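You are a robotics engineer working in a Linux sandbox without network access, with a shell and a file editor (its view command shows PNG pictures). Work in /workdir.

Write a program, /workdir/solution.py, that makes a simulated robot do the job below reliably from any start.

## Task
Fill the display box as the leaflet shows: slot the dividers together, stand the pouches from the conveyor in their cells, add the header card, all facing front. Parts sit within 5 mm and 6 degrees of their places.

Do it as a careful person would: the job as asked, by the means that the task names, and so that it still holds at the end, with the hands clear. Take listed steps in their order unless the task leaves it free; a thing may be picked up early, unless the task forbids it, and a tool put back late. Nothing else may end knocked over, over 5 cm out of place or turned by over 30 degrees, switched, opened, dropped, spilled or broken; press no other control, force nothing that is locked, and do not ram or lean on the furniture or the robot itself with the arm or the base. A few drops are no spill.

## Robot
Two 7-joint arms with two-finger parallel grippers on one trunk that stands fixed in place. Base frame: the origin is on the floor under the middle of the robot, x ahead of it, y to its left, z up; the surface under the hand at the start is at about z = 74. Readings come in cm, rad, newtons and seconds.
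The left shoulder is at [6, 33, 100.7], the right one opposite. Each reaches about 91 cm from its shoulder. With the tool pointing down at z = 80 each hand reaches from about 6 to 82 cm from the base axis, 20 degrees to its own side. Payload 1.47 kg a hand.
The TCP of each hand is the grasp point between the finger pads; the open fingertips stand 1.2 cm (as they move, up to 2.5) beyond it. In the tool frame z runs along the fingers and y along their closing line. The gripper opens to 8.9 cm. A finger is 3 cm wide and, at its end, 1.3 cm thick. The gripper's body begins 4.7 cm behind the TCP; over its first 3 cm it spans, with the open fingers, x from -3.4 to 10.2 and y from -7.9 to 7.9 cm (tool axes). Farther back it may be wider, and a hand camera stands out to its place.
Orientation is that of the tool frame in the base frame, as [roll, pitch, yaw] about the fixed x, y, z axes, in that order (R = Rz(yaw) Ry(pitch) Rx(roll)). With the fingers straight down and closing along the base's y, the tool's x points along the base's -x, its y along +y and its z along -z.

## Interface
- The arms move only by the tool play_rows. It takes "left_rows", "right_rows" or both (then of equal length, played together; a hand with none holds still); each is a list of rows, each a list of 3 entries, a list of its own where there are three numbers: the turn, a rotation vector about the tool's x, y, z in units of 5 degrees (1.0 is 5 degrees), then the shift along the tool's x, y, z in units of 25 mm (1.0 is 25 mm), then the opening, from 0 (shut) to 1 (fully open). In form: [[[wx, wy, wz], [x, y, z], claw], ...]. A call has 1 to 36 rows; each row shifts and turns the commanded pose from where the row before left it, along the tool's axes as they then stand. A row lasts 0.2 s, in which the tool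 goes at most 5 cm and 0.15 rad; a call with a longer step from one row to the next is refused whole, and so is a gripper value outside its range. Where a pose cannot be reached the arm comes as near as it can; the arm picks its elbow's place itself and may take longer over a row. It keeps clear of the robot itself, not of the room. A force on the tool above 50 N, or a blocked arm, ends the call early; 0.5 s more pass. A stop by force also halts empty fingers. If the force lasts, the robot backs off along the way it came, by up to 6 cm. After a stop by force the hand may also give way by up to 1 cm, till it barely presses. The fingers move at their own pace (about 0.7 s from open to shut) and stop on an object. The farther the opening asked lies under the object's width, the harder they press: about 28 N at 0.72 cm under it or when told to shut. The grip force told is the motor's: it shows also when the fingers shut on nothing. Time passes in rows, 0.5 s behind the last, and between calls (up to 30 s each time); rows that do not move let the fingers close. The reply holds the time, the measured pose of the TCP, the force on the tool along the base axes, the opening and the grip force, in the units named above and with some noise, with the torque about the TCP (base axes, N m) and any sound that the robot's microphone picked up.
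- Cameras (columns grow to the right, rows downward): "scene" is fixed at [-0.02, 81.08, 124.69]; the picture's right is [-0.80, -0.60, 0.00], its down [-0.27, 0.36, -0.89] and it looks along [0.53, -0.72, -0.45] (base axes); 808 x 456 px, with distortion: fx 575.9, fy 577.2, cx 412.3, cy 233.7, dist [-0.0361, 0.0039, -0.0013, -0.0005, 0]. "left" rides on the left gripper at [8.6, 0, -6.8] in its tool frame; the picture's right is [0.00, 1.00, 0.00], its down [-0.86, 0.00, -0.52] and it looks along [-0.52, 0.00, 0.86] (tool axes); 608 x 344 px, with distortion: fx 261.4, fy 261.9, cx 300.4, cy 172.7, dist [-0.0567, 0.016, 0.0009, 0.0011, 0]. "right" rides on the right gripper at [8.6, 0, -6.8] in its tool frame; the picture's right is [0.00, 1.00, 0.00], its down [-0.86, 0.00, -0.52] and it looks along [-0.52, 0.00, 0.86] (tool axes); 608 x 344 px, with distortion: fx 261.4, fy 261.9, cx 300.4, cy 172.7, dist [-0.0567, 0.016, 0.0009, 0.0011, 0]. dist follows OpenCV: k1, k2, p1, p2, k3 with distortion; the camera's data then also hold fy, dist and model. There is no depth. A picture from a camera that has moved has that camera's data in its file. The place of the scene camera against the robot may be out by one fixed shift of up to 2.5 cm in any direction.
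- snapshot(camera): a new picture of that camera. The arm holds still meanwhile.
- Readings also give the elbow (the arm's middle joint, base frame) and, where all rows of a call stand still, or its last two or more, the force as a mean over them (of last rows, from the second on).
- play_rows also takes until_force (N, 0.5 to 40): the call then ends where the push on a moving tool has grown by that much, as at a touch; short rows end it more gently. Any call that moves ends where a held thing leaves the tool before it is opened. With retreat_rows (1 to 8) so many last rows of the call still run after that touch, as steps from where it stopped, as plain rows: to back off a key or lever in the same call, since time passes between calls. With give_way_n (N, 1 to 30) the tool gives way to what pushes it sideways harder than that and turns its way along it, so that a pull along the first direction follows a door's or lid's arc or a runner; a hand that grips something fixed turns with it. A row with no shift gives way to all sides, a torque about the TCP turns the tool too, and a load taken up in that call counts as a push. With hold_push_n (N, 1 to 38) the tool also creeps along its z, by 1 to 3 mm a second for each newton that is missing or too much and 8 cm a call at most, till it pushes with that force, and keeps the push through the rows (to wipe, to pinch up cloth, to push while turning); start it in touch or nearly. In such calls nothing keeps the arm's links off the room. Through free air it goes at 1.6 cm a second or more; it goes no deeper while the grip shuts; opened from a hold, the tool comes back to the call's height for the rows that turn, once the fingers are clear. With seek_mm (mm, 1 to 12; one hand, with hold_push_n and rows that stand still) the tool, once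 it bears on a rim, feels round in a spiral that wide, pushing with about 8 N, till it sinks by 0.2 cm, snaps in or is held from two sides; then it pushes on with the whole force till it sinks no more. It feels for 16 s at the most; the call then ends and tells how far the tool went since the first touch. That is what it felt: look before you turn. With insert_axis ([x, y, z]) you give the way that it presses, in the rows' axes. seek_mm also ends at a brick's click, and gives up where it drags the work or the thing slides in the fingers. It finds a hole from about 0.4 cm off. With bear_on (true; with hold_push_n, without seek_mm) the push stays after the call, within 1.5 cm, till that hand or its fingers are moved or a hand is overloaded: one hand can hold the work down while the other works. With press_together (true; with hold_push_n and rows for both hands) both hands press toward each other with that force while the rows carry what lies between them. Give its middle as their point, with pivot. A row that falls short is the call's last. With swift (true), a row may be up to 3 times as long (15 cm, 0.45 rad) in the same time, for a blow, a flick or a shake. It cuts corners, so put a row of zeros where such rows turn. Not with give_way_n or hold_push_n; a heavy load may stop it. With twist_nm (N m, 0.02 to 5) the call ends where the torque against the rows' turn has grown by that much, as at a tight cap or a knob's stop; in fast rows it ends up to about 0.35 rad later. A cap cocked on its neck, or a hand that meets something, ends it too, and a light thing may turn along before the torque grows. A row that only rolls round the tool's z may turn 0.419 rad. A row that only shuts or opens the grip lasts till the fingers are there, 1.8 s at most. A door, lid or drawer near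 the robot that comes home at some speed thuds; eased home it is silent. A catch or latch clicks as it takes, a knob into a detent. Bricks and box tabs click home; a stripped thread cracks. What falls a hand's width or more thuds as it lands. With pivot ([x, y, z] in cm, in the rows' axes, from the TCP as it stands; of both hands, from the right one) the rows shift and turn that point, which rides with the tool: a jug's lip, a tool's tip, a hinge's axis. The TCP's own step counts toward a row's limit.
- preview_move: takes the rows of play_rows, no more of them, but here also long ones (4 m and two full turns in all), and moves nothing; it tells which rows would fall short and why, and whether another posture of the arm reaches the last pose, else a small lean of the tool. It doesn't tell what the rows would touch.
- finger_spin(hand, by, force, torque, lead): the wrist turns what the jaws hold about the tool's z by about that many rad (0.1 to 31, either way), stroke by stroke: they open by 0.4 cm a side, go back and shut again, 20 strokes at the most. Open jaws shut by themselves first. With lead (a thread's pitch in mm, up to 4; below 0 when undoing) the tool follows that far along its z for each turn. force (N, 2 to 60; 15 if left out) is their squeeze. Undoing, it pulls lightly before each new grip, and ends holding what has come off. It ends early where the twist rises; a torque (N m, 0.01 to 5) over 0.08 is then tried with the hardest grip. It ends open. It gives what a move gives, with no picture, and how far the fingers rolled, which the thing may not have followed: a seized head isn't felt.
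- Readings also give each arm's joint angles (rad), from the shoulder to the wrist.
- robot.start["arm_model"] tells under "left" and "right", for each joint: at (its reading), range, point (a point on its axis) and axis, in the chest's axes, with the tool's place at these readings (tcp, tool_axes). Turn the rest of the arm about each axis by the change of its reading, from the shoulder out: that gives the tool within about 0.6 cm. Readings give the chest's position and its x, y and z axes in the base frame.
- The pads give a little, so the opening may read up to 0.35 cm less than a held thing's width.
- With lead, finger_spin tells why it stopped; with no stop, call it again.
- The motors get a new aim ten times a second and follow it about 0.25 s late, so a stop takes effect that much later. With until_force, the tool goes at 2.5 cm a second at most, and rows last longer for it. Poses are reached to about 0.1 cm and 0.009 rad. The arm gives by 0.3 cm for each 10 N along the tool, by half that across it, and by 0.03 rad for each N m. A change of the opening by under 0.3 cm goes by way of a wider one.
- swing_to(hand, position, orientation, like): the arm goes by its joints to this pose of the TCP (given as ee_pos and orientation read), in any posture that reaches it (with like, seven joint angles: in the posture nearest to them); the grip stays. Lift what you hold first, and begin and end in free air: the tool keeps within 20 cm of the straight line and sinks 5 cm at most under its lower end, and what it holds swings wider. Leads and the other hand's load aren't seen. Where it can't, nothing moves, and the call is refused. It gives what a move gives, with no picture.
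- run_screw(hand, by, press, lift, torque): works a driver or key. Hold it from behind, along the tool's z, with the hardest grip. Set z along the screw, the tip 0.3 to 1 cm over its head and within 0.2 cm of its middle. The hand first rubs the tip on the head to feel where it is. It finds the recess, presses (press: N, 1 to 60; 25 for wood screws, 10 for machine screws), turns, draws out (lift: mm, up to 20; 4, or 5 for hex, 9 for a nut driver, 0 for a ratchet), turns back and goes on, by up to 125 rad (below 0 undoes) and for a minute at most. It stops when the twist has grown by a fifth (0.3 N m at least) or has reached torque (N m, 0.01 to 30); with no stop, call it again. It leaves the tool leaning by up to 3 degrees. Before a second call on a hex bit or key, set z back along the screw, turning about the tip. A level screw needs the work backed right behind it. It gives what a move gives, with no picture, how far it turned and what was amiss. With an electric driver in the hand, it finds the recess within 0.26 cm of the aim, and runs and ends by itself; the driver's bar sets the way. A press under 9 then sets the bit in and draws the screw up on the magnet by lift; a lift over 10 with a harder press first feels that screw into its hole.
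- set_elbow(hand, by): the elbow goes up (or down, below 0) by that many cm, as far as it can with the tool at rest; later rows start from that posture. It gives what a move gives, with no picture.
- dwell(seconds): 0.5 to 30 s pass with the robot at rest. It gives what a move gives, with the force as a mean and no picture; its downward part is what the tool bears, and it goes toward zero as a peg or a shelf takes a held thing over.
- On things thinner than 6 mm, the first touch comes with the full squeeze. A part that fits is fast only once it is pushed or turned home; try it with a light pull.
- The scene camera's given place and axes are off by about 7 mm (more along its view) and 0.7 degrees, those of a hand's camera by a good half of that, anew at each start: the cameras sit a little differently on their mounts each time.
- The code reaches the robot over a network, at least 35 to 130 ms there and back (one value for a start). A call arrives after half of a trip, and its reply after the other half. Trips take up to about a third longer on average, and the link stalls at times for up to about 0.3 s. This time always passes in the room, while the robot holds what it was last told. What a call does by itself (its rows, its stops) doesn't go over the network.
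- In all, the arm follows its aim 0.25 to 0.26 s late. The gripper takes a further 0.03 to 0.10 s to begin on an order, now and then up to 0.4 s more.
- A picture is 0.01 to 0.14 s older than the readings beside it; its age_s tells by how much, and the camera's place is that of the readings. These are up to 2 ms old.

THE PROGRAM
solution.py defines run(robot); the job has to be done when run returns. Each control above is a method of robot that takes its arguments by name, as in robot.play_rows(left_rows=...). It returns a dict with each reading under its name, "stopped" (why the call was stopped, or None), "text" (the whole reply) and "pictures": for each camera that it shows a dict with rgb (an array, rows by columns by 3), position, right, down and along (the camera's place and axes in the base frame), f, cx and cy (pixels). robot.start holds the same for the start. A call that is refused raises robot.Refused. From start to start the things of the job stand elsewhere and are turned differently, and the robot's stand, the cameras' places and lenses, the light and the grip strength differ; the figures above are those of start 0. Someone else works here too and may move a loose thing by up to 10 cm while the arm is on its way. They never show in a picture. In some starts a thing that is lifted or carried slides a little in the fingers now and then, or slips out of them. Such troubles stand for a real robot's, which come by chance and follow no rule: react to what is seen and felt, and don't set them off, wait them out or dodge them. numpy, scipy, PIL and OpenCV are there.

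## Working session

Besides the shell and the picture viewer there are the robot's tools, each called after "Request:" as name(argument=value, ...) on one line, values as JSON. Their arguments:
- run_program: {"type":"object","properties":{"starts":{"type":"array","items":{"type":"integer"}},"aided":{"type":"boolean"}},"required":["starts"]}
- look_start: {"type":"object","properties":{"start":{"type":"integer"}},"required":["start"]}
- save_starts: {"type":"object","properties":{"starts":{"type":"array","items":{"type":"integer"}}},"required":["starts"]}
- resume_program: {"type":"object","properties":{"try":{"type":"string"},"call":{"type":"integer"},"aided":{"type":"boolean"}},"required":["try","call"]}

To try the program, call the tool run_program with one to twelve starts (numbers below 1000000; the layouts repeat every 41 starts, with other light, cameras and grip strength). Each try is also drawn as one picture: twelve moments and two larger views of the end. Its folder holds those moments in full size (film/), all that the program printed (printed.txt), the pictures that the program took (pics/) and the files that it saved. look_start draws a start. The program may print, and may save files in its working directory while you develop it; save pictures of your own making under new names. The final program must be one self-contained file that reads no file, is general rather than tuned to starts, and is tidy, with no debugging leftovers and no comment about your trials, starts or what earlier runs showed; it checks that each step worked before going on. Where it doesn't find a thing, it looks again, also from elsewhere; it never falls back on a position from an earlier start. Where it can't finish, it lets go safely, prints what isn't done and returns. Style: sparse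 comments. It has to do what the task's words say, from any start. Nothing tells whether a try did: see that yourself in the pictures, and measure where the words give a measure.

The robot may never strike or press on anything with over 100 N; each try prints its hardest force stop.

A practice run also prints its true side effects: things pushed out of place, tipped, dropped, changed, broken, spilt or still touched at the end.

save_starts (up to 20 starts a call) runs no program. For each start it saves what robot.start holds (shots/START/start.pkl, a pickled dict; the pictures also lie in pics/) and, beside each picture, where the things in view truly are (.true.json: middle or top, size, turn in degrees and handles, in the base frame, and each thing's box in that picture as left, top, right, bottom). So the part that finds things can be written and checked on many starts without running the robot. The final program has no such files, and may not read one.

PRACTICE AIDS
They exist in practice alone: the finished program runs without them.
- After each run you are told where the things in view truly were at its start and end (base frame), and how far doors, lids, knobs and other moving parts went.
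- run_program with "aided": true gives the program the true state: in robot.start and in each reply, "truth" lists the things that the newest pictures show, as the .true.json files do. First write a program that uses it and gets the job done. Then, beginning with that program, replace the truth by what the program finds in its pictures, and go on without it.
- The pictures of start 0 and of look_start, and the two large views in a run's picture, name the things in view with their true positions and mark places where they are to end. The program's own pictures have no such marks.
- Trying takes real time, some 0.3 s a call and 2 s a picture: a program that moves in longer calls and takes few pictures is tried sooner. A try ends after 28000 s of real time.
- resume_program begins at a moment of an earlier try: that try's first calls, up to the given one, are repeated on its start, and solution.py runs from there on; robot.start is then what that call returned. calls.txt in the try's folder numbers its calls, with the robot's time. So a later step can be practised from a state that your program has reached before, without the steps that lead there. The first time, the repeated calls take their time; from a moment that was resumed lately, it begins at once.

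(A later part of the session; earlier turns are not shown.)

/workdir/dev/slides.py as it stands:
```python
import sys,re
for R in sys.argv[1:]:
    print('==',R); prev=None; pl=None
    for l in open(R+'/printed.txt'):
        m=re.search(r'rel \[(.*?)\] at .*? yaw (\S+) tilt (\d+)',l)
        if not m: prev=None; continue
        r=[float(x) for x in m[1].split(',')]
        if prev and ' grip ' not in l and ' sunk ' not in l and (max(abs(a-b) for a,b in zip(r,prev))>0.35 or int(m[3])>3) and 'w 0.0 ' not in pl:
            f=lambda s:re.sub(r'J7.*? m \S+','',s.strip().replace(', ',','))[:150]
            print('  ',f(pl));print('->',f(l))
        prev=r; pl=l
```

Request:
run_program(starts=[4,5,6,7,8,9,10,11], aided=true)

```text
start 4: the program ran to its end; ended at 324 s after 177 calls; force stops 0; side effects: none; picture: runs/009_start4/film.png
truly, at the start (base frame, cm): long divider strip middle [41.5, 40.5, 77.5], turned -90.0 degrees; short divider strip middle [44.0, -17.0, 77.6], turned -90.0 degrees; long divider strip middle [47.0, 40.5, 77.5], turned -90.0 degrees; short divider strip middle [50.0, -17.0, 77.6], turned -90.0 degrees; header card middle [52.9, 40.5, 83.8], turned -90.0 degrees; mini pouch middle [65.4, 47.3, 85.5], turned -100.0 degrees; mini pouch middle [65.0, 38.5, 85.5], turned -91.0 degrees; mini pouch middle [65.0, 28.5, 85.5], turned -84.0 degrees; mini pouch middle [65.0, 17.5, 85.5], turned -93.0 degrees; mini pouch middle [65.0, 8.5, 85.5], turned -87.0 degrees; mini pouch middle [64.8, -1.4, 85.5], turned -101.0 degrees; mini pouch middle [66.2, -11.8, 85.5], turned -90.0 degrees; mini pouch middle [66.1, -22.0, 85.5], turned -150.0 degrees; mini pouch middle [66.1, -36.4, 85.5], turned -64.0 degrees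; display box middle [47.4, 10.0, 77.7], turned -90.0 degrees
truly, at the end (base frame, cm): long divider strip middle [49.4, 10.0, 77.1], turned -90.0 degrees; short divider strip middle [46.9, 14.0, 77.1], turned 0.0 degrees; long divider strip middle [44.7, 10.0, 77.1], turned -90.0 degrees; short divider strip middle [47.1, 6.1, 77.1], turned 0.0 degrees; header card middle [54.5, 10.1, 83.4], turned -90.0 degrees; mini pouch middle [65.5, 47.1, 85.5], turned -100.0 degrees; mini pouch middle [65.1, 38.5, 85.5], turned -91.0 degrees; mini pouch middle [51.5, 2.4, 79.9], turned -90.0 degrees; mini pouch middle [46.9, 1.9, 79.9], turned -90.0 degrees; mini pouch middle [47.1, 17.9, 79.9], turned -90.0 degrees; mini pouch middle [47.0, 10.0, 79.9], turned -90.0 degrees; mini pouch middle [42.3, 17.9, 79.9], turned -90.0 degrees; mini pouch middle [42.4, 10.2, 79.9], turned -90.0 degrees; mini pouch middle [55.0, -23.9, 79.5], turned -72.0 degrees; nut pouch middle [23.8, -92.5, 92.8], turned -87.0 degrees

start 5: the program ran to its end; ended at 357 s after 194 calls; force stops 0; side effects: none; picture: runs/009_start5/film.png
truly, at the start (base frame, cm): long divider strip middle [41.5, 30.5, 77.5], turned -90.0 degrees; short divider strip middle [44.0, -27.0, 77.6], turned -90.0 degrees; long divider strip middle [47.0, 30.5, 77.5], turned -90.0 degrees; short divider strip middle [50.0, -27.0, 77.6], turned -90.0 degrees; header card middle [52.9, 30.5, 83.8], turned -90.0 degrees; mini pouch middle [64.1, 41.7, 85.5], turned 57.0 degrees; mini pouch middle [64.7, 31.9, 85.5], turned -96.0 degrees; mini pouch middle [65.2, 18.4, 85.5], turned -88.0 degrees; mini pouch middle [66.2, 8.3, 85.5], turned -30.0 degrees; mini pouch middle [65.3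, -1.9, 85.5], turned -90.0 degrees; mini pouch middle [65.3, -11.3, 85.5], turned -99.0 degrees; mini pouch middle [64.0, -22.3, 85.5], turned -126.0 degrees; mini pouch middle [65.0, -31.5, 85.5], turned -83.0 degrees; mini pouch middle [64.2, -41.1, 85.5], turned 103.0 degrees; display box middle [47.4, 0.0, 77.7], turned -90.0 degrees
truly, at the end (base frame, cm): long divider strip middle [49.4, 0.1, 77.1], turned -90.0 degrees; short divider strip middle [47.0, 4.0, 77.2], turned 0.0 degrees; long divider strip middle [44.7, 0.1, 77.1], turned -90.0 degrees; short divider strip middle [46.9, -3.8, 77.2], turned 0.0 degrees; header card middle [56.8, 0.1, 87.8], turned -90.0 degrees; mini pouch middle [51.6, 0.1, 79.9], turned -90.0 degrees; mini pouch middle [51.8, 7.9, 79.9], turned -90.0 degrees; mini pouch middle [51.8, -8.0, 79.9], turned -90.0 degrees; mini pouch middle [47.1, -7.8, 79.9], turned -90.0 degrees; mini pouch middle [47.0, 8.0, 79.9], turned -90.0 degrees; mini pouch middle [47.0, -0.1, 79.9], turned -90.0 degrees; mini pouch middle [42.3, 7.8, 79.9], turned -90.0 degrees; mini pouch middle [42.4, 0.0, 79.9], turned -90.0 degrees; mini pouch middle [42.3, -7.9, 79.9], turned -90.0 degrees

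start 6: the program ran to its end; ended at 337 s after 181 calls; force stops 0; side effects: none; picture: runs/009_start6/film.png
truly, at the start (base frame, cm): long divider strip middle [46.5, 45.5, 77.5], turned -90.0 degrees; short divider strip middle [49.0, -12.0, 77.6], turned -90.0 degrees; long divider strip middle [52.0, 45.5, 77.5], turned -90.0 degrees; short divider strip middle [55.0, -12.0, 77.6], turned -90.0 degrees; header card middle [57.9, 45.5, 83.8], turned -90.0 degrees; mini pouch middle [70.7, 52.8, 85.5], turned -98.0 degrees; mini pouch middle [71.0, 42.7, 85.5], turned -90.0 degrees; mini pouch middle [70.0, 33.5, 85.5], turned -84.0 degrees; mini pouch middle [70.8, 23.9, 85.5], turned -45.0 degrees; mini pouch middle [67.5, 14.5, 85.5], turned -2.0 degrees; mini pouch middle [68.5, 2.4, 85.5], turned -176.0 degrees; mini pouch middle [69.7, -7.8, 85.5], turned 151.0 degrees; mini pouch middle [69.7, -16.8, 85.5], turned -78.0 degrees; mini pouch middle [70.4, -32.6, 85.5], turned 8.0 degrees; display box middle [52.4, 15.0, 77.7], turned -90.0 degrees
truly, at the end (base frame, cm): long divider strip middle [54.3, 15.0, 77.1], turned -90.0 degrees; short divider strip middle [52.0, 18.9, 77.1], turned 0.0 degrees; long divider strip middle [49.6, 15.0, 77.1], turned -90.0 degrees; short divider strip middle [51.9, 11.0, 77.1], turned 0.0 degrees; header card middle [59.6, 14.9, 83.4], turned -90.0 degrees; mini pouch middle [56.6, 15.0, 79.9], turned -90.0 degrees; mini pouch middle [56.8, 22.9, 79.9], turned -90.0 degrees; mini pouch middle [56.6, 7.1, 79.9], turned -90.0 degrees; mini pouch middle [51.9, 7.1, 79.9], turned -90.0 degrees; mini pouch middle [51.9, 22.9, 79.9], turned -90.0 degrees; mini pouch middle [51.9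, 14.9, 79.9], turned -90.0 degrees; mini pouch middle [55.5, -2.4, 75.2], turned 85.0 degrees; mini pouch middle [47.3, 15.1, 79.9], turned -90.0 degrees; mini pouch middle [47.2, 7.1, 79.9], turned -90.0 degrees; nut pouch middle [28.7, -87.5, 92.8], turned -87.0 degrees; nut pouch middle [10.7, -87.5, 92.8], turned -93.0 degrees

start 7: the program ran to its end; ended at 348 s after 185 calls; force stops 0; side effects: none; picture: runs/009_start7/film.png
truly, at the start (base frame, cm): long divider strip middle [31.5, 40.5, 77.5], turned -90.0 degrees; short divider strip middle [34.0, -17.0, 77.6], turned -90.0 degrees; long divider strip middle [37.0, 40.5, 77.5], turned -90.0 degrees; short divider strip middle [40.0, -17.0, 77.6], turned -90.0 degrees; header card middle [42.9, 40.5, 83.8], turned -90.0 degrees; mini pouch middle [55.0, 49.3, 85.5], turned -97.0 degrees; mini pouch middle [55.0, 38.5, 85.5], turned -91.0 degrees; mini pouch middle [55.3, 29.8, 85.5], turned -87.0 degrees; mini pouch middle [54.4, 19.0, 85.5], turned -92.0 degrees; mini pouch middle [54.8, 8.9, 85.5], turned -86.0 degrees; mini pouch middle [54.6, -2.7, 85.5], turned -99.0 degrees; mini pouch middle [54.3, -11.7, 85.5], turned -87.0 degrees; mini pouch middle [54.7, -21.7, 85.5], turned -85.0 degrees; mini pouch middle [55.2, -33.2, 85.5], turned 53.0 degrees; display box middle [37.4, 10.0, 77.7], turned -90.0 degrees; display leaflet middle [77.4, 5.0, 96.3], turned -90.0 degrees
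truly, at the end (base frame, cm): long divider strip middle [39.3, 10.1, 77.1], turned -90.0 degrees; short divider strip middle [37.0, 14.0, 77.1], turned 0.0 degrees; long divider strip middle [34.6, 10.0, 77.1], turned -90.0 degrees; short divider strip middle [39.9, -16.9, 77.6], turned -90.0 degrees; header card middle [44.4, 9.8, 83.4], turned -90.0 degrees; mini pouch middle [41.7, 10.0, 79.9], turned -90.0 degrees; mini pouch middle [41.6, 17.9, 79.9], turned -90.0 degrees; mini pouch middle [41.7, 2.1, 79.9], turned -90.0 degrees; mini pouch middle [36.8, 2.0, 79.9], turned -90.0 degrees; mini pouch middle [37.0, 17.9, 79.9], turned -90.0 degrees; mini pouch middle [37.0, 9.9, 79.9], turned -90.0 degrees; mini pouch middle [32.2, 17.9, 79.9], turned -90.0 degrees; mini pouch middle [32.3, 10.0, 79.9], turned -90.0 degrees; mini pouch middle [32.2, 2.0, 79.9], turned -90.0 degrees

start 8: the program ran to its end; ended at 340 s after 187 calls; force stops 0; side effects: none; picture: runs/009_start8/film.png
truly, at the start (base frame, cm): long divider strip middle [41.5, 25.5, 77.5], turned -90.0 degrees; short divider strip middle [44.0, -32.0, 77.6], turned -90.0 degrees; long divider strip middle [47.0, 25.5, 77.5], turned -90.0 degrees; short divider strip middle [50.0, -32.0, 77.6], turned -90.0 degrees; header card middle [52.9, 25.5, 83.8], turned -90.0 degrees; mini pouch middle [64.7, 33.8, 85.5], turned -101.0 degrees; mini pouch middle [65.1, 23.6, 85.5], turned -84.0 degrees; mini pouch middle [64.7, 14.7, 85.5], turned -82.0 degrees; mini pouch middle [65.4, 2.9, 85.5], turned -92.0 degrees; mini pouch middle [64.7, -7.6, 85.5], turned -89.0 degrees; mini pouch middle [65.0, -16.5, 85.5], turned -97.0 degrees; mini pouch middle [65.9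, -23.8, 85.5], turned 13.0 degrees; mini pouch middle [63.8, -37.3, 85.5], turned 59.0 degrees; mini pouch middle [65.5, -49.1, 85.5], turned -88.0 degrees; display box middle [47.4, -5.0, 77.7], turned -90.0 degrees
truly, at the end (base frame, cm): long divider strip middle [49.4, -4.9, 77.1], turned -90.0 degrees; short divider strip middle [47.0, -1.0, 77.1], turned 0.0 degrees; long divider strip middle [44.7, -4.9, 77.1], turned -90.0 degrees; short divider strip middle [47.0, -8.9, 77.1], turned 0.0 degrees; header card middle [56.6, -5.0, 87.8], turned -90.0 degrees; mini pouch middle [51.8, -5.1, 79.9], turned -90.0 degrees; mini pouch middle [51.7, 3.0, 79.9], turned -90.0 degrees; mini pouch middle [51.7, -12.9, 79.9], turned -90.0 degrees; mini pouch middle [47.0, -12.8, 79.9], turned -90.0 degrees; mini pouch middle [47.0, 2.8, 79.9], turned -90.0 degrees; mini pouch middle [47.0, -4.9, 79.9], turned -90.0 degrees; mini pouch middle [42.4, 2.8, 79.9], turned -90.0 degrees; mini pouch middle [42.3, -5.0, 79.9], turned -90.0 degrees; mini pouch middle [42.3, -12.9, 79.9], turned -90.0 degrees

start 9: the program ran to its end; ended at 362 s after 190 calls; force stops 0; side effects: none; picture: runs/009_start9/film.png
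truly, at the start (base frame, cm): long divider strip middle [36.5, 30.5, 77.5], turned -90.0 degrees; short divider strip middle [39.0, -27.0, 77.6], turned -90.0 degrees; long divider strip middle [42.0, 30.5, 77.5], turned -90.0 degrees; short divider strip middle [45.0, -27.0, 77.6], turned -90.0 degrees; header card middle [47.9, 30.5, 83.8], turned -90.0 degrees; mini pouch middle [60.6, 41.8, 85.5], turned -97.0 degrees; mini pouch middle [60.5, 30.5, 85.5], turned -96.0 degrees; mini pouch middle [59.3, 20.7, 85.5], turned -165.0 degrees; mini pouch middle [60.1, 9.3, 85.5], turned -105.0 degrees; mini pouch middle [60.1, -2.4, 85.5], turned -84.0 degrees; mini pouch middle [58.5, -13.0, 85.5], turned 161.0 degrees; mini pouch middle [60.0, -21.5, 85.5], turned -90.0 degrees; mini pouch middle [58.8, -30.1, 85.5], turned 6.0 degrees; mini pouch middle [60.7, -47.9, 85.5], turned -179.0 degrees; display box middle [42.4, 0.0, 77.7], turned -90.0 degrees; display leaflet middle [82.6, -5.8, 96.3], turned -92.0 degrees
truly, at the end (base frame, cm): long divider strip middle [44.2, -0.1, 77.1], turned -90.0 degrees; short divider strip middle [42.0, 3.9, 77.1], turned 0.0 degrees; long divider strip middle [39.5, -0.1, 77.1], turned -90.0 degrees; short divider strip middle [41.9, -4.0, 77.1], turned 0.0 degrees; header card middle [49.5, -0.2, 83.4], turned -90.0 degrees; mini pouch middle [46.5, -0.1, 79.9], turned -90.0 degrees; mini pouch middle [46.8, 8.2, 79.9], turned -90.0 degrees; mini pouch middle [46.8, -7.9, 79.9], turned -90.0 degrees; mini pouch middle [41.7, -7.8, 79.9], turned -90.0 degrees; mini pouch middle [42.1, 8.0, 79.9], turned -90.0 degrees; mini pouch middle [42.0, 0.2, 79.9], turned -90.0 degrees; mini pouch middle [37.3, 8.0, 79.9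], turned -90.0 degrees; mini pouch middle [37.2, 0.0, 79.9], turned -90.0 degrees; mini pouch middle [37.2, -7.8, 79.9], turned -90.0 degrees

start 10: the program ran to its end; ended at 355 s after 184 calls; force stops 0; side effects: none; picture: runs/009_start10/film.png
truly, at the start (base frame, cm): long divider strip middle [46.5, 25.5, 77.5], turned -90.0 degrees; short divider strip middle [49.0, -32.0, 77.6], turned -90.0 degrees; long divider strip middle [52.0, 25.5, 77.5], turned -90.0 degrees; short divider strip middle [55.0, -32.0, 77.6], turned -90.0 degrees; header card middle [57.9, 25.5, 83.8], turned -90.0 degrees; mini pouch middle [71.6, 31.7, 85.5], turned -3.0 degrees; mini pouch middle [69.7, 23.2, 85.5], turned -97.0 degrees; mini pouch middle [70.0, 13.5, 85.5], turned -84.0 degrees; mini pouch middle [70.1, 4.3, 85.5], turned -91.0 degrees; mini pouch middle [70.1, -5.9, 85.5], turned -83.0 degrees; mini pouch middle [70.3, -16.0, 85.5], turned -99.0 degrees; mini pouch middle [71.3, -26.3, 85.5], turned 83.0 degrees; mini pouch middle [69.6, -41.5, 85.5], turned -85.0 degrees; mini pouch middle [70.9, -52.8, 85.5], turned -73.0 degrees; display box middle [52.4, -5.0, 77.7], turned -90.0 degrees
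truly, at the end (base frame, cm): long divider strip middle [54.4, -5.0, 77.1], turned -90.0 degrees; short divider strip middle [52.0, -1.1, 77.1], turned 0.0 degrees; long divider strip middle [49.7, -5.0, 77.1], turned -90.0 degrees; short divider strip middle [51.9, -9.0, 77.1], turned 0.0 degrees; header card middle [59.6, -5.0, 83.4], turned -90.0 degrees; mini pouch middle [71.5, 31.6, 85.5], turned -3.0 degrees; mini pouch middle [56.7, 2.9, 79.9], turned -90.0 degrees; mini pouch middle [56.6, -13.4, 79.9], turned -90.0 degrees; mini pouch middle [52.0, -13.0, 79.9], turned -90.0 degrees; mini pouch middle [52.1, 2.8, 79.9], turned -90.0 degrees; mini pouch middle [52.1, -5.0, 79.9], turned -90.0 degrees; mini pouch middle [47.2, 2.9, 79.9], turned -90.0 degrees; mini pouch middle [47.2, -4.9, 79.9], turned -90.0 degrees; mini pouch middle [47.3, -13.3, 79.9], turned -91.0 degrees

start 11: the program ran to its end; ended at 362 s after 192 calls; force stops 0; side effects: none; picture: runs/009_start11/film.png
truly, at the start (base frame, cm): long divider strip middle [46.5, 30.5, 77.5], turned -90.0 degrees; short divider strip middle [49.0, -27.0, 77.6], turned -90.0 degrees; long divider strip middle [52.0, 30.5, 77.5], turned -90.0 degrees; short divider strip middle [55.0, -27.0, 77.6], turned -90.0 degrees; header card middle [57.9, 30.5, 83.8], turned -90.0 degrees; mini pouch middle [70.2, 38.9, 85.5], turned -98.0 degrees; mini pouch middle [69.2, 29.7, 85.5], turned -86.0 degrees; mini pouch middle [70.6, 16.5, 85.5], turned -85.0 degrees; mini pouch middle [67.4, 7.6, 85.5], turned -139.0 degrees; mini pouch middle [69.7, -1.1, 85.5], turned -91.0 degrees; mini pouch middle [70.0, -11.5, 85.5], turned -97.0 degrees; mini pouch middle [69.5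, -22.2, 85.5], turned -85.0 degrees; mini pouch middle [69.5, -35.4, 85.5], turned -82.0 degrees; mini pouch middle [71.7, -44.7, 85.5], turned -67.0 degrees; display box middle [52.4, 0.0, 77.7], turned -90.0 degrees; nut pouch middle [28.8, -102.5, 92.8], turned -87.0 degrees
truly, at the end (base frame, cm): long divider strip middle [54.4, -0.1, 77.1], turned -90.0 degrees; short divider strip middle [52.0, 3.9, 77.2], turned 0.0 degrees; long divider strip middle [49.7, 0.0, 77.1], turned -90.0 degrees; short divider strip middle [52.1, -4.0, 77.1], turned 0.0 degrees; header card middle [59.4, 0.1, 83.4], turned -90.0 degrees; mini pouch middle [56.8, 0.0, 79.9], turned -90.0 degrees; mini pouch middle [56.6, 7.9, 79.9], turned -90.0 degrees; mini pouch middle [56.6, -7.8, 79.9], turned -90.0 degrees; mini pouch middle [52.1, -7.9, 79.9], turned -90.0 degrees; mini pouch middle [52.0, 8.1, 79.9], turned -90.0 degrees; mini pouch middle [52.0, 0.1, 79.9], turned -90.0 degrees; mini pouch middle [47.3, 8.2, 79.9], turned -90.0 degrees; mini pouch middle [47.2, 0.0, 79.9], turned -90.0 degrees; mini pouch middle [47.3, -8.0, 79.9], turned -90.0 degrees
```

```bash
cd /workdir; for R in runs/009*; do python3 dev/slides.py $R | grep -v "^   " | cut -c1-140; grep -E 'SLIP|MOVED' $R/printed.txt | sed 's/, /,/g' | cut -c1-400; done
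```

```text
== runs/009_start10
-> 165.6 l up     [71.5,31.8,93.9,177.2,0.1,-0.1] w 0.01 18.0  rel [0.0,0.2,8.4] at [71.5,31.6,85.5] yaw -3.0 tilt 0
-> 233.3 r carry  [51.8,-5.0,98.9,90.1,-4.9,0.1] w 0.26 24.2  rel [0.4,-0.0,7.1] at [51.8,-4.8,91.8] yaw -90.0 tilt 0
SLIP pouch up after 1.0 s [71.5,31.8,93.8,177.1,0.0,-0.1] [([71.5,31.6,85.5],-3.0,0)]
== runs/009_start11
== runs/009_start4
-> 142.0 l up     [65.1,38.4,93.8,88.9,0.2,-0.2] w 0.01 18.2  rel [-0.1,-0.0,8.3] at [65.1,38.5,85.5] yaw -91.0 tilt 0
-> 153.7 l up     [65.5,47.2,93.7,79.8,0.3,-0.1] w 0.08 2.1  rel [0.0,0.0,8.2] at [65.5,47.1,85.5] yaw -100.0 tilt 0
-> 285.5 r carry  [50.7,-15.2,98.2,101.9,0.1,-0.2] w 0.01 18.0  rel [9.4,-2.5,18.7] at [55.0,-23.9,79.5] yaw -72.0 tilt 0 STOP stopped in ro
SLIP pouch up after 1.0 s [65.1,38.4,93.7,88.9,0.2,-0.3] [([65.1,38.5,85.5],-91.0,0)]
SLIP pouch up after 1.0 s [65.5,47.2,93.7,79.8,0.3,-0.1] [([65.5,47.1,85.5],-100.0,0)]
SLIP pouch carry after 5.2 s [50.9,-15.6,98.2,101.6,0.1,-0.2] [([55.0,-23.9,79.5],-72.0,0)]
== runs/009_start5
== runs/009_start6
-> 253.1 r out    [63.9,-7.5,98.2,150.5,15.2,0.1] w 0.0 22.8  rel [5.9,5.2,14.7] at [69.7,-16.8,85.5] yaw -78.0 tilt 0  ['heard: thud']
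SLIP pouch out after 2.2 s [63.9,-7.5,98.2,150.5,15.1,0.1] [([55.5,-2.4,75.2],85.0,99)]
== runs/009_start7
-> 89.0 r up     [40.1,-17.1,88.4,270.1,0.1,0.2] w 0.0 23.0  rel [0.2,-0.1,10.8] at [39.9,-16.9,77.6] yaw -90.0 tilt 4 STOP stopped in row 6
-> 277.5 r out    [49.8,-21.8,97.8,95.0,0.0,-0.3] w 0.24 24.4  rel [0.1,-0.1,6.8] at [49.8,-21.9,91.0] yaw -85.0 tilt 0
-> 336.4 l carry  [44.3,10.1,99.8,89.6,-0.1,0.0] w 0.29 25.1  rel [0.0,0.0,8.9] at [44.3,10.1,90.9] yaw -90.0 tilt 0
SLIP short up after 2.1 s [40.1,-17.1,88.4,270.1,0.1,0.2] [([39.9,-16.9,77.6],-90.0,4)]
== runs/009_start8
== runs/009_start9
```

```bash
cd /workdir; grep -A14 "plan 2 \|plan 8" runs/009_start10/printed.txt | grep -E "plan|grip|hover|sunk|up" | sed 's/, /,/g; s/J7.*m [0-9.]* //' | cut -c1-150; tail -12 runs/009_start5/printed.txt | sed 's/, /,/g; s/J7.*m [0-9.]* //' | cut -c1-150
```

```text
plan 2 left 1.5 90 15 [[6.1,5.6,7.7,4.8],[-70.0,-69.6,-67.6,-49.5]]
 118.9 l grip   [69.9,14.1,92.0,96.1,14.7,0.0] w 0.33 24.8 rel [-1.1,-0.0,6.5] at [70.0,13.5,85.5] yaw -84.0 tilt 0  
 120.0 l up     [69.7,14.2,94.0,96.1,14.7,0.0] w 0.26 24.5 rel [-1.1,-0.0,6.5] at [69.8,13.6,87.4] yaw -84.0 tilt 0  
 126.1 l hover  [56.4,-12.2,93.8,89.8,15.0,-0.2] w 0.23 24.8 rel [-1.0,-0.0,6.8] at [56.4,-13.0,87.0] yaw -90.0 tilt 3  
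 131.8 l sunk   [56.7,-12.3,86.9,90.0,14.9,-0.0] w 0.23 24.3 rel [-1.0,0.1,6.9] at [56.6,-13.1,80.0] yaw -90.0 tilt 3 STOP stopped in row 14 (left han
        sunk by 7.03 of 8
 132.8 l grip   [56.7,-12.3,86.9,90.0,14.9,-0.0] w 2.21 0.0   
 134.2 l up     [56.7,-12.3,96.1,90.0,14.9,-0.0] w 2.21 0.0   
plan 1 left 0.0 90 0 [[5.9,5.3,7.3,8.8],[-88.2,-88.2,-87.7,-59.3]]
plan 8 right 1.1 90 10 [[5.2,4.7,6.7,18.2],[-57.8,-57.6,-55.9,-116.4]]
 301.9 r grip   [70.8,-52.5,92.0,106.9,10.0,-0.2] w 0.22 24.5 rel [-0.8,0.0,6.4] at [70.9,-52.8,85.5] yaw -73.0 tilt 0  
 302.9 r up     [70.7,-52.5,94.0,106.9,9.8,0.2] w 0.22 24.5 rel [-0.7,-0.0,6.4] at [70.9,-52.8,87.5] yaw -73.0 tilt 1  
 309.6 r hover  [47.2,-12.4,93.9,90.1,9.8,0.4] w 0.22 24.5 rel [-0.8,-0.0,6.5] at [47.3,-12.7,87.4] yaw -90.0 tilt 0  
 315.3 r sunk   [47.4,-12.5,86.8,90.2,10.1,-0.2] w 0.24 24.3 rel [-0.6,0.0,6.8] at [47.4,-13.1,80.0] yaw -90.0 tilt 2 STOP stopped in row 14 (right ha
        sunk by 7.09 of 8
 316.4 r grip   [47.4,-12.5,86.8,90.2,10.1,-0.2] w 2.21 0.2   
 317.8 r up     [47.5,-12.5,96.0,90.2,10.0,-0.2] w 2.21 0.1   
 333.1 l grip   [58.2,25.5,92.3,90.0,0.0,-0.9] w 0.32 25.0 rel [0.0,0.1,8.5] at [57.9,25.5,83.8] yaw -90.0 tilt 2  
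 324.0 r up     [42.2,-7.9,95.9,269.8,-0.1,-0.2] w 2.22 0.1   
 331.9 l over   [53.3,30.3,104.1,90.2,-0.3,-0.3] w 2.97 0.1   
 337.2 l down   [53.3,30.3,92.4,90.3,-0.3,-0.3] w 2.97 0.1   
 339.1 l grip   [53.2,30.5,92.2,89.9,0.1,-1.0] w 0.33 25.0 rel [-0.0,0.1,8.5] at [52.9,30.5,83.8] yaw -90.0 tilt 2  
 341.5 l up     [53.4,30.3,104.6,90.3,-0.3,-0.2] w 0.27 24.9 rel [-0.0,-0.0,8.4] at [53.4,30.4,96.2] yaw -90.0 tilt 0  
 345.3 l carry  [54.5,-0.2,100.0,90.3,-0.2,-0.0] w 0.27 24.9 rel [-0.0,0.1,8.5] at [54.4,-0.1,91.5] yaw -90.0 tilt 0  
 350.9 l sunk   [54.3,0.0,96.6,90.2,0.1,-0.1] w 0.27 25.2 rel [-0.1,0.0,8.4] at [54.3,0.1,88.2] yaw -90.0 tilt 0 STOP stopped in row 4 (left hand): th
        sunk by 3.36 of 8.5
 351.9 l grip   [54.2,-0.0,96.5,90.2,0.1,-0.2] w 1.98 0.2   
 353.0 l up     [54.1,-0.1,104.0,90.2,0.1,-0.1] w 1.98 0.0   

                                                                                                                                                      
```

```bash
cd /workdir && ls && ls dev runs | head -80 && cat dev/m_motion.py && cat dev/cam.py && cat dev/dbg.py
```

```text
dev
pics
runs
shots
solution.py
start0
summ.py
dev:
aided.py
aided2.py
ba0.py
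base.py
cam.py
dbg.py
m_motion.py
mont.py
o1.py
slides.py

runs:
004_start0
005_start0
006_start0
007_start0
008_start0
008_start1
008_start2
008_start3
009_start10
009_start11
009_start4
009_start5
009_start6
009_start7
009_start8
009_start9
import numpy as np
import cv2
from scipy.spatial.transform import Rotation as Rot

HANDS = ("left", "right")
DOWN = np.diag([-1.0, 1.0, -1.0])
UP = np.array([0.0, 0.0, 1.0])
FULL_OPEN = 8.9


def turn(axis, degrees):
    return Rot.from_euler(axis, degrees, degrees=True).as_matrix()


def wrap(degrees):
    return (degrees + 180.0) % 360.0 - 180.0


def attitude(yaw, tilt=0.0, lean=0.0):
    """Tool axes: fingers down, turned by yaw, tilted about the closing line, leant across it."""
    return turn("z", yaw) @ DOWN @ turn("x", lean) @ turn("y", tilt)


def angles_of(R, near_yaw):
    yaw, lean, tilt = Rot.from_matrix(R @ DOWN).as_euler("ZXY", degrees=True)
    return near_yaw + wrap(yaw - near_yaw), tilt, -lean


def pose(p, yaw, tilt=0.0, lean=0.0):
    return np.array([p[0], p[1], p[2], yaw, tilt, lean], float)


class Arm:
    def __init__(self, robot, name):
        self.robot, self.name = robot, name
        self.last = robot.start
        self.claw = 1.0
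        m = robot.start["arm_model"][name]
        self.shoulder = np.array(robot.start["chest position"]) + m["point"][0]
        self.aim = self.measured(self.mid_yaw())

    def mid_yaw(self):
        p = np.array(self.last[self.name + "_ee_pos"]) - self.shoulder
        roll = np.degrees(self.last[self.name + "_joint angles"][6])
        return 180 + np.degrees(np.arctan2(p[1], p[0])) + (roll if self.name == "left" else -roll)

    def read(self, key):
        return np.array(self.last[self.name + "_" + key], float)

    def frame(self):
        return self.read("ee_pos"), Rot.from_euler("xyz", self.read("orientation")).as_matrix()

    def measured(self, near_yaw=None):
        p, R = self.frame()
        return pose(p, *angles_of(R, self.aim[3] if near_yaw is None else near_yaw))

    def rows(self, goals, step, spin):
        out, a = [], self.aim
        for b in goals:
            n = int(max(1, np.ceil(np.linalg.norm(b[:3] - a[:3]) / step), np.ceil(np.abs(b[3:] - a[3:]).sum() / spin)))
            out += [a + (b - a) * (i + 1) / n for i in range(n)]
            a = b
        return out

    def play(self, poses, **options):
        rows, a = [], self.aim
        for b in poses:
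            Ra = attitude(*a[3:])
            w = Rot.from_matrix(Ra.T @ attitude(*b[3:])).as_rotvec(degrees=True) / 5
            rows.append([w.tolist(), (Ra.T @ (b[:3] - a[:3]) / 2.5).tolist(), float(self.claw)])
            a = b
        self.last = self.robot.play_rows(**{self.name + "_rows": rows}, **options)
        self.aim = a.copy()
        now = self.measured()
        off = now - self.aim
        if self.last["stopped"] or np.abs(off[:3]).max() > 0.8 or np.abs(off[3:]).max() > 2:
            self.aim = now
            return False
        return True

    def move(self, *goals, step=4.0, spin=8.0, **options):
        poses = self.rows(goals, step, spin)
        return all(self.play(poses[i:i + 36], **options) for i in range(0, len(poses), 36))

    def grip(self, width):
        self.claw = width / FULL_OPEN
        self.play([self.aim])
        return float(self.read("width"))
import numpy as np, cv2, pickle
from scipy.spatial.transform import Rotation as Rot
class View:
    def __init__(s,p,fix=None):
        s.rgb=p['rgb']; A=np.array([p['right'],p['down'],p['along']]).T
        u,_,vt=np.linalg.svd(A); s.R0=u@vt; s.c0=np.array(p['position'],float)
        s.f=np.array([p['f'],p.get('fy',p['f'])]); s.c=np.array([p['cx'],p['cy']]); s.dist=np.array(p['dist'],float)
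        s.set(np.zeros(6) if fix is None else fix)
    def set(s,fix):
        s.R=s.R0@Rot.from_rotvec(fix[3:6]).as_matrix(); s.pos=s.c0+s.R0@fix[:3]; return s
    def project(s,P):
        q=(P-s.pos)@s.R; x=q[...,0]/q[...,2]; y=q[...,1]/q[...,2]
        k1,k2,p1,p2,k3=s.dist; r=x*x+y*y; g=1+r*(k1+r*(k2+r*k3))
        return np.stack([x*g+2*p1*x*y+p2*(r+2*x*x),y*g+p1*(r+2*y*y)+2*p2*x*y],-1)*s.f+s.c
    def rays(s,uv):
        K=np.array([[s.f[0],0,s.c[0]],[0,s.f[1],s.c[1]],[0,0,1]])
        n=cv2.undistortPointsIter(np.asarray(uv,float).reshape(-1,1,2),K,s.dist,None,None,(3,30,1e-8)).reshape(-1,2)
        d=np.c_[n,np.ones(len(n))]@s.R.T
        return d/np.linalg.norm(d,axis=1,keepdims=True)
def load(f,fix=None):
    r=pickle.load(open(f,'rb')); return View(list(r['pictures'].values())[0],fix)
def ortho(v,o,a,b,ra,rb,px):
    A,Bv=np.meshgrid(np.arange(ra[0],ra[1],1/px),np.arange(rb[0],rb[1],1/px))
    uv=v.project(np.array(o)+A[...,None]*np.array(a)+Bv[...,None]*np.array(b)).astype(np.float32)
    im=cv2.remap(v.rgb[:,:,::-1].copy(),uv[...,0],uv[...,1],cv2.INTER_CUBIC)
    for t in range(int(np.ceil(ra[0])),int(ra[1])+1):
        x=int(round((t-ra[0])*px)); im[::6,min(x,im.shape[1]-1)]=(0,255,0); cv2.putText(im,str(t),(x+2,12),0,.4,(0,255,255))
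    for t in range(int(np.ceil(rb[0])),int(rb[1])+1):
        y=int(round((t-rb[0])*px)); im[min(y,im.shape[0]-1),::6]=(0,255,0); cv2.putText(im,str(t),(2,y-2),0,.4,(0,255,255))
    return im

import pickle
def say(a, tag):
    l=a.last; n=a.name
    print(f"{l['time']:6.1f} {n[0]} {tag:14s} aim",np.round(a.aim,2).tolist(),'off',np.round(a.measured()-a.aim,2).tolist(),'F',l[n+'_wrist_force'],'w',l[n+'_width'],l[n+'_gripper_force'],l['stopped'] or '', [v for k,v in l.items() if 'sound' in k or 'hear' in k] or '')
def snap(robot,c,name,what=None):
    r=robot.snapshot(camera=c); pickle.dump(r,open(name+'.pkl','wb')); cv2.imwrite(name+'.png',r['pictures'][c]['rgb'][:,:,::-1])
    if what: print('     truth',' '.join(f"{t['centre']}{t['yaw']:.0f},{t['tilt']}" for t in r['truth'] if what in t['name'] and (what!='pouch' or t['centre'][2]!=85.5)))
    return r
```

```bash
cd /workdir && cat dev/aided2.py && cat dev/mont.py && cat summ.py
```

```text
def reach(arm,P):
    R=attitude(*P[3:]); z=R[:,2]; base=P[:3]-24.7*z; d=arm.shoulder-base
    u=d-z*(d@z); u/=np.linalg.norm(u)
    roll=np.degrees(np.arctan2(np.cross(-u,R[:,0])@-z,-u@R[:,0]))
    flat=P[3]-180-np.degrees(np.arctan2(P[1]-arm.shoulder[1],P[0]-arm.shoulder[0]))
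    return 64.9-np.linalg.norm(d-7.6*u), flat+wrap(roll-flat)

def run(robot):
    L,R=Arm(robot,'left'),Arm(robot,'right')
    A={'left':L,'right':R}
    st={'truth':robot.start['truth'],'held':None}
    def things(n): return [t for t in st['truth'] if n in t['name']]
    def mv(a,tag,*g,**k):
        if st['held']=='lost' : return False
        ok=a.move(*g,**k); st['truth']=a.last['truth']; log(a,tag,ok)
        if st['held'] and (a.read('width')<0.1 or a.read('gripper_force')<5):
            t=a.last['time']-st['t0']; a.last=robot.dwell(seconds=1.5); st['truth']=a.last['truth']
            print('SLIP',st['held'],tag,'after %.1f s'%t,np.round(a.measured(),1).tolist(),[ (u['centre'],u['yaw'],u['tilt']) for u in things(st['held']) if u not in st['before']])
            st['held']='lost'
        return ok
    def log(a,tag,ok=True):
        s=''
        if st['held']:
            p,Rt=a.frame(); c=[t for t in things(st['held'])]
            if c:
                t=min(c,key=lambda t:np.linalg.norm(np.array(t['centre'])-p-Rt[:,2]*5))
                s=f"rel {np.round(Rt.T@(np.array(t['centre'])-p),1).tolist()} at {t['centre']} yaw {t['yaw']} tilt {t['tilt']}"
        l=a.last;n=a.name
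        extra=[x for x in l['text'].split('\n') if not x.startswith(('left','right','chest','time','stopped'))]
        print(f"{l['time']:6.1f} {n[0]} {tag:6s}",np.round(a.measured(),1).tolist(),'w',l[n+'_width'],l[n+'_gripper_force'],'J7 %.0f/%.0f m %.1f'%(np.degrees(l[n+'_joint angles'][6]),reach(a,a.aim)[1],reach(a,a.aim)[0]),s,'' if ok else ('STOP '+str(l['stopped'])[:150]),extra or '')
    def settle(a,g):
        for i in range(2):
            e=a.measured()-g
            if np.abs(e[:3]).max()>0.1: a.move(a.aim-0.8*e)
    def sink(a,g,zs,f=12):
        g=g.copy(); z0=g[2]
        if st['held']=='lost': return
        for z in zs:
            e=a.measured()-g; t=a.aim-0.6*e; t[2]=z0+z; g[2]=z0+z
            ok=a.move(t,step=0.5,until_force=f)
            if not ok: break
        st['truth']=a.last['truth']; log(a,'sunk',ok); print('        sunk by',round(z0-a.measured()[2],2),'of',-zs[-1])
    def park(a):
        s=1 if a is L else -1
        m=a.aim.copy(); m[2]=max(m[2],106); m[0]=min(m[0],50)
        a.move(m,pose([38,s*55,110],180+s*30))
    def grip(a,w,name):
        a.grip(w); st['truth']=a.last['truth']; st['held']=name; log(a,'grip'); st['t0']=a.last['time']; st['before']=st['truth']
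    b=things('display box')[0]['centre']; X,Y=b[0]-0.42,b[1]
    park(R)
    for k,(x,gx) in enumerate([(X-5.5,X+2.35),(X,X-2.35)]):
        L.claw=2/8.9
        mv(L,'over',pose([x,Y+30.5,106],90),pose([x,Y+30.5,83],90))
        g=pose([x,Y+30.5,80.8],90); mv(L,'down',g,step=1,until_force=5); settle(L,g)
        grip(L,0,'long')
        mv(L,'up',pose([x,Y+30.5,88.5],90),step=1.5)
        g=pose([gx,Y,87.2],90)
        mv(L,'carry',pose([x,Y+5,88.5],90),pose([gx,Y,88.5],90),g,step=2.5)
        sink(L,g,[-.3,-1,-1.8,-2.6,-7.3])
        grip(L,2.0,None)
        mv(L,'up',L.aim*[1,1,0,1,1,1]+[0,0,100,0,0,0])
    park(L)
    for k,(x,gy) in enumerate([(X-3,Y+3.95),(X+3,Y-3.95)]):
        R.claw=2/8.9
        mv(R,'over',pose([x,Y-27,100],270),pose([x,Y-27,83],270))
        g=pose([x,Y-27,80.8],270); mv(R,'down',g,step=1,until_force=5); settle(R,g)
        grip(R,0,'short')
        mv(R,'up',pose([x,Y-27,88.5],270),step=1.5)
        g=pose([X,gy,87.2],360)
        mv(R,'carry',pose([X,Y-16,88.5],360),pose([X,gy,88.5],360),g,step=2.5)
        sink(R,g,[-.3,-1,-1.8,-2.6,-7.3])
        grip(R,2.0,None)
        mv(R,'up',R.aim*[1,1,0,1,1,1]+[0,0,100,0,0,0])
    cur=R
    col=[1,0,2,2,0,1,0,1,2]
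    P=sorted(things('mini pouch'),key=lambda t:-t['centre'][1])
    print('pouches',[(t['centre'],t['yaw']) for t in P])
    for i in ([2,1,0,3,4,5,6,7,8] if len(P)==9 else []):
        t=min(things('mini pouch'),key=lambda t:np.linalg.norm(np.array(t['centre'])-P[i]['centre']))
        cell=np.array([X+4.7-4.7*(i//3),Y+7.9-7.9*col[i],85.3])
        for attempt in range(3):
            top=np.array(t['centre'])+[0,0,5.5]; dy=wrap(t['yaw']+90); best=None
            for a in (L,R):
                for end in (90,270):
                    for d in (dy,dy-360,dy+360):
                        for tilt in range(-30,31,5):
                            def at(p,yaw): return pose(p+[0,0,-1.6+0.02*abs(tilt)]-2.5*attitude(yaw,tilt)[:,2],yaw,tilt)
                            ps=[at(top,end+d),at(top+[0,0,2],end+d),at(top+[-4,0,7],end+d),at(cell+[0,0,12.5],end)]
                            r=np.array([reach(a,p) for p in ps])
                            c=abs(tilt)*0.1+abs(d)*.003+3*max(0,4-r[:,0].min())+0.3*max(0,abs(r[:,1]).max()-150)
                            if best is None or c<best[0]: best=(c,a,ps,end,r,tilt)
            c,a,ps,end,r,tilt=best; print('plan',i,a.name,round(c,1),end,tilt,r.round(1).T.tolist())
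            if a is not cur: park(cur); cur=a
            a.claw=3.5/8.9
            up=lambda p,h:p+[0,0,h,0,0,0]
            m=ps[2].copy(); m[2]=100
            mv(a,'over',up(a.aim,100-a.aim[2]) if a.aim[2]<100 else a.aim,m,up(ps[0],3.5))
            t2=min([u for u in things('mini pouch')],key=lambda u:np.linalg.norm(np.array(u['centre'])-t['centre']))
            if t2['centre']==t['centre']: break
            print('MOVED',t,t2); t=t2
        mv(a,'down',ps[0],step=1,until_force=5); settle(a,ps[0])
        grip(a,0,'pouch')
        mv(a,'up',ps[1],step=1)
        m=ps[1].copy()
        if top[1]>Y+13: m[1]=Y+13; m[0]-=2; m[2]+=2; mv(a,'side',m,step=2.5)
        m=m+[-5,0,4,0,0,0]; mv(a,'out',m,step=2.5)
        g=up(ps[3],-5)
        mv(a,'carry',ps[3],step=2.5); mv(a,'hover',g,step=2.5)
        sink(a,g,[-.5,-1.5,-8],5)
        grip(a,2.2,None)
        mv(a,'up',up(a.aim,max(0,96-a.aim[2])))
    if cur is R: park(R)
    L.claw=3/8.9
    h=things('header')[0]['centre']; x=h[0]+0.35
    mv(L,'over',pose([x,Y+30.5,104],90))
    g=pose([x,Y+30.5,92.3],90); mv(L,'down',g,step=1,until_force=5); settle(L,g)
    grip(L,0,'header')
    mv(L,'up',pose([x,Y+30.5,104.5],90),step=1.5)
    g=pose([X+7.35,Y,100],90)
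    mv(L,'carry',pose([X+7.35,Y+30.5,104.5],90),pose([X+7.35,Y,104.5],90),g,step=2.5)
    sink(L,g,[-.3,-1,-2,-3,-8.5])
    grip(L,2.0,None)
    mv(L,'up',L.aim*[1,1,0,1,1,1]+[0,0,104,0,0,0]); park(L)
    print('\n'*1+' '*2500)
import sys,cv2,numpy as np
# usage: mont.py out cols scale rot files...
out,cols,sc,rot=sys.argv[1],int(sys.argv[2]),float(sys.argv[3]),int(sys.argv[4])
ims=[]
for f in sys.argv[5:]:
    im=cv2.imread(f)
    if rot: im=im[::-1,::-1].copy()
    im=cv2.resize(im,None,fx=sc,fy=sc,interpolation=cv2.INTER_CUBIC if sc>=1 else cv2.INTER_AREA)
    cv2.putText(im,'/'.join(f.split('/')[-2:])[-30:],(4,14),0,0.45,(0,255,255),1)
    ims.append(im)
h=max(i.shape[0] for i in ims);w=max(i.shape[1] for i in ims)
M=np.zeros((h*((len(ims)+cols-1)//cols),w*cols,3),np.uint8)
for k,i in enumerate(ims): M[k//cols*h:k//cols*h+i.shape[0],k%cols*w:k%cols*w+i.shape[1]]=i
cv2.imwrite(out,M)
import json,pickle,glob,numpy as np
for s in range(41):
    try: d=pickle.load(open(f'shots/{s}/start.pkl','rb'))
    except: continue
    th={}
    for c in ['scene','left','right']:
        for t in json.load(open(f'shots/{s}/pics/000_{c}.true.json'))['things']:
            th[(t['name'],tuple(t['centre']))]=t
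    th=list(th.values())
    print('==',s,d['left_ee_pos'],d['right_ee_pos'],d['chest position'],d['pictures']['scene']['position'])
    o=''
    for n in ['display box','long divider strip','short divider strip','header card','display leaflet']:
        o+=' | '+n[:9]+' '+' '.join(f"{t['centre']}{t['yaw']:.0f}" for t in th if t['name']==n)+str([t['size'] for t in th if t['name']==n][:1])
    print(o.replace(', ',','))
    p=sorted([t for t in th if t['name']=='mini pouch'],key=lambda t:-t['centre'][1])
    print('   ',len(p),p[0]['size'],p[0]['foot_top_z'],' '.join(f"({t['centre'][0]},{t['centre'][1]},{t['yaw']:.0f})" for t in p), set(t['name'] for t in th)-{'display box','long divider strip','short divider strip','header card','display leaflet','mini pouch'})
```

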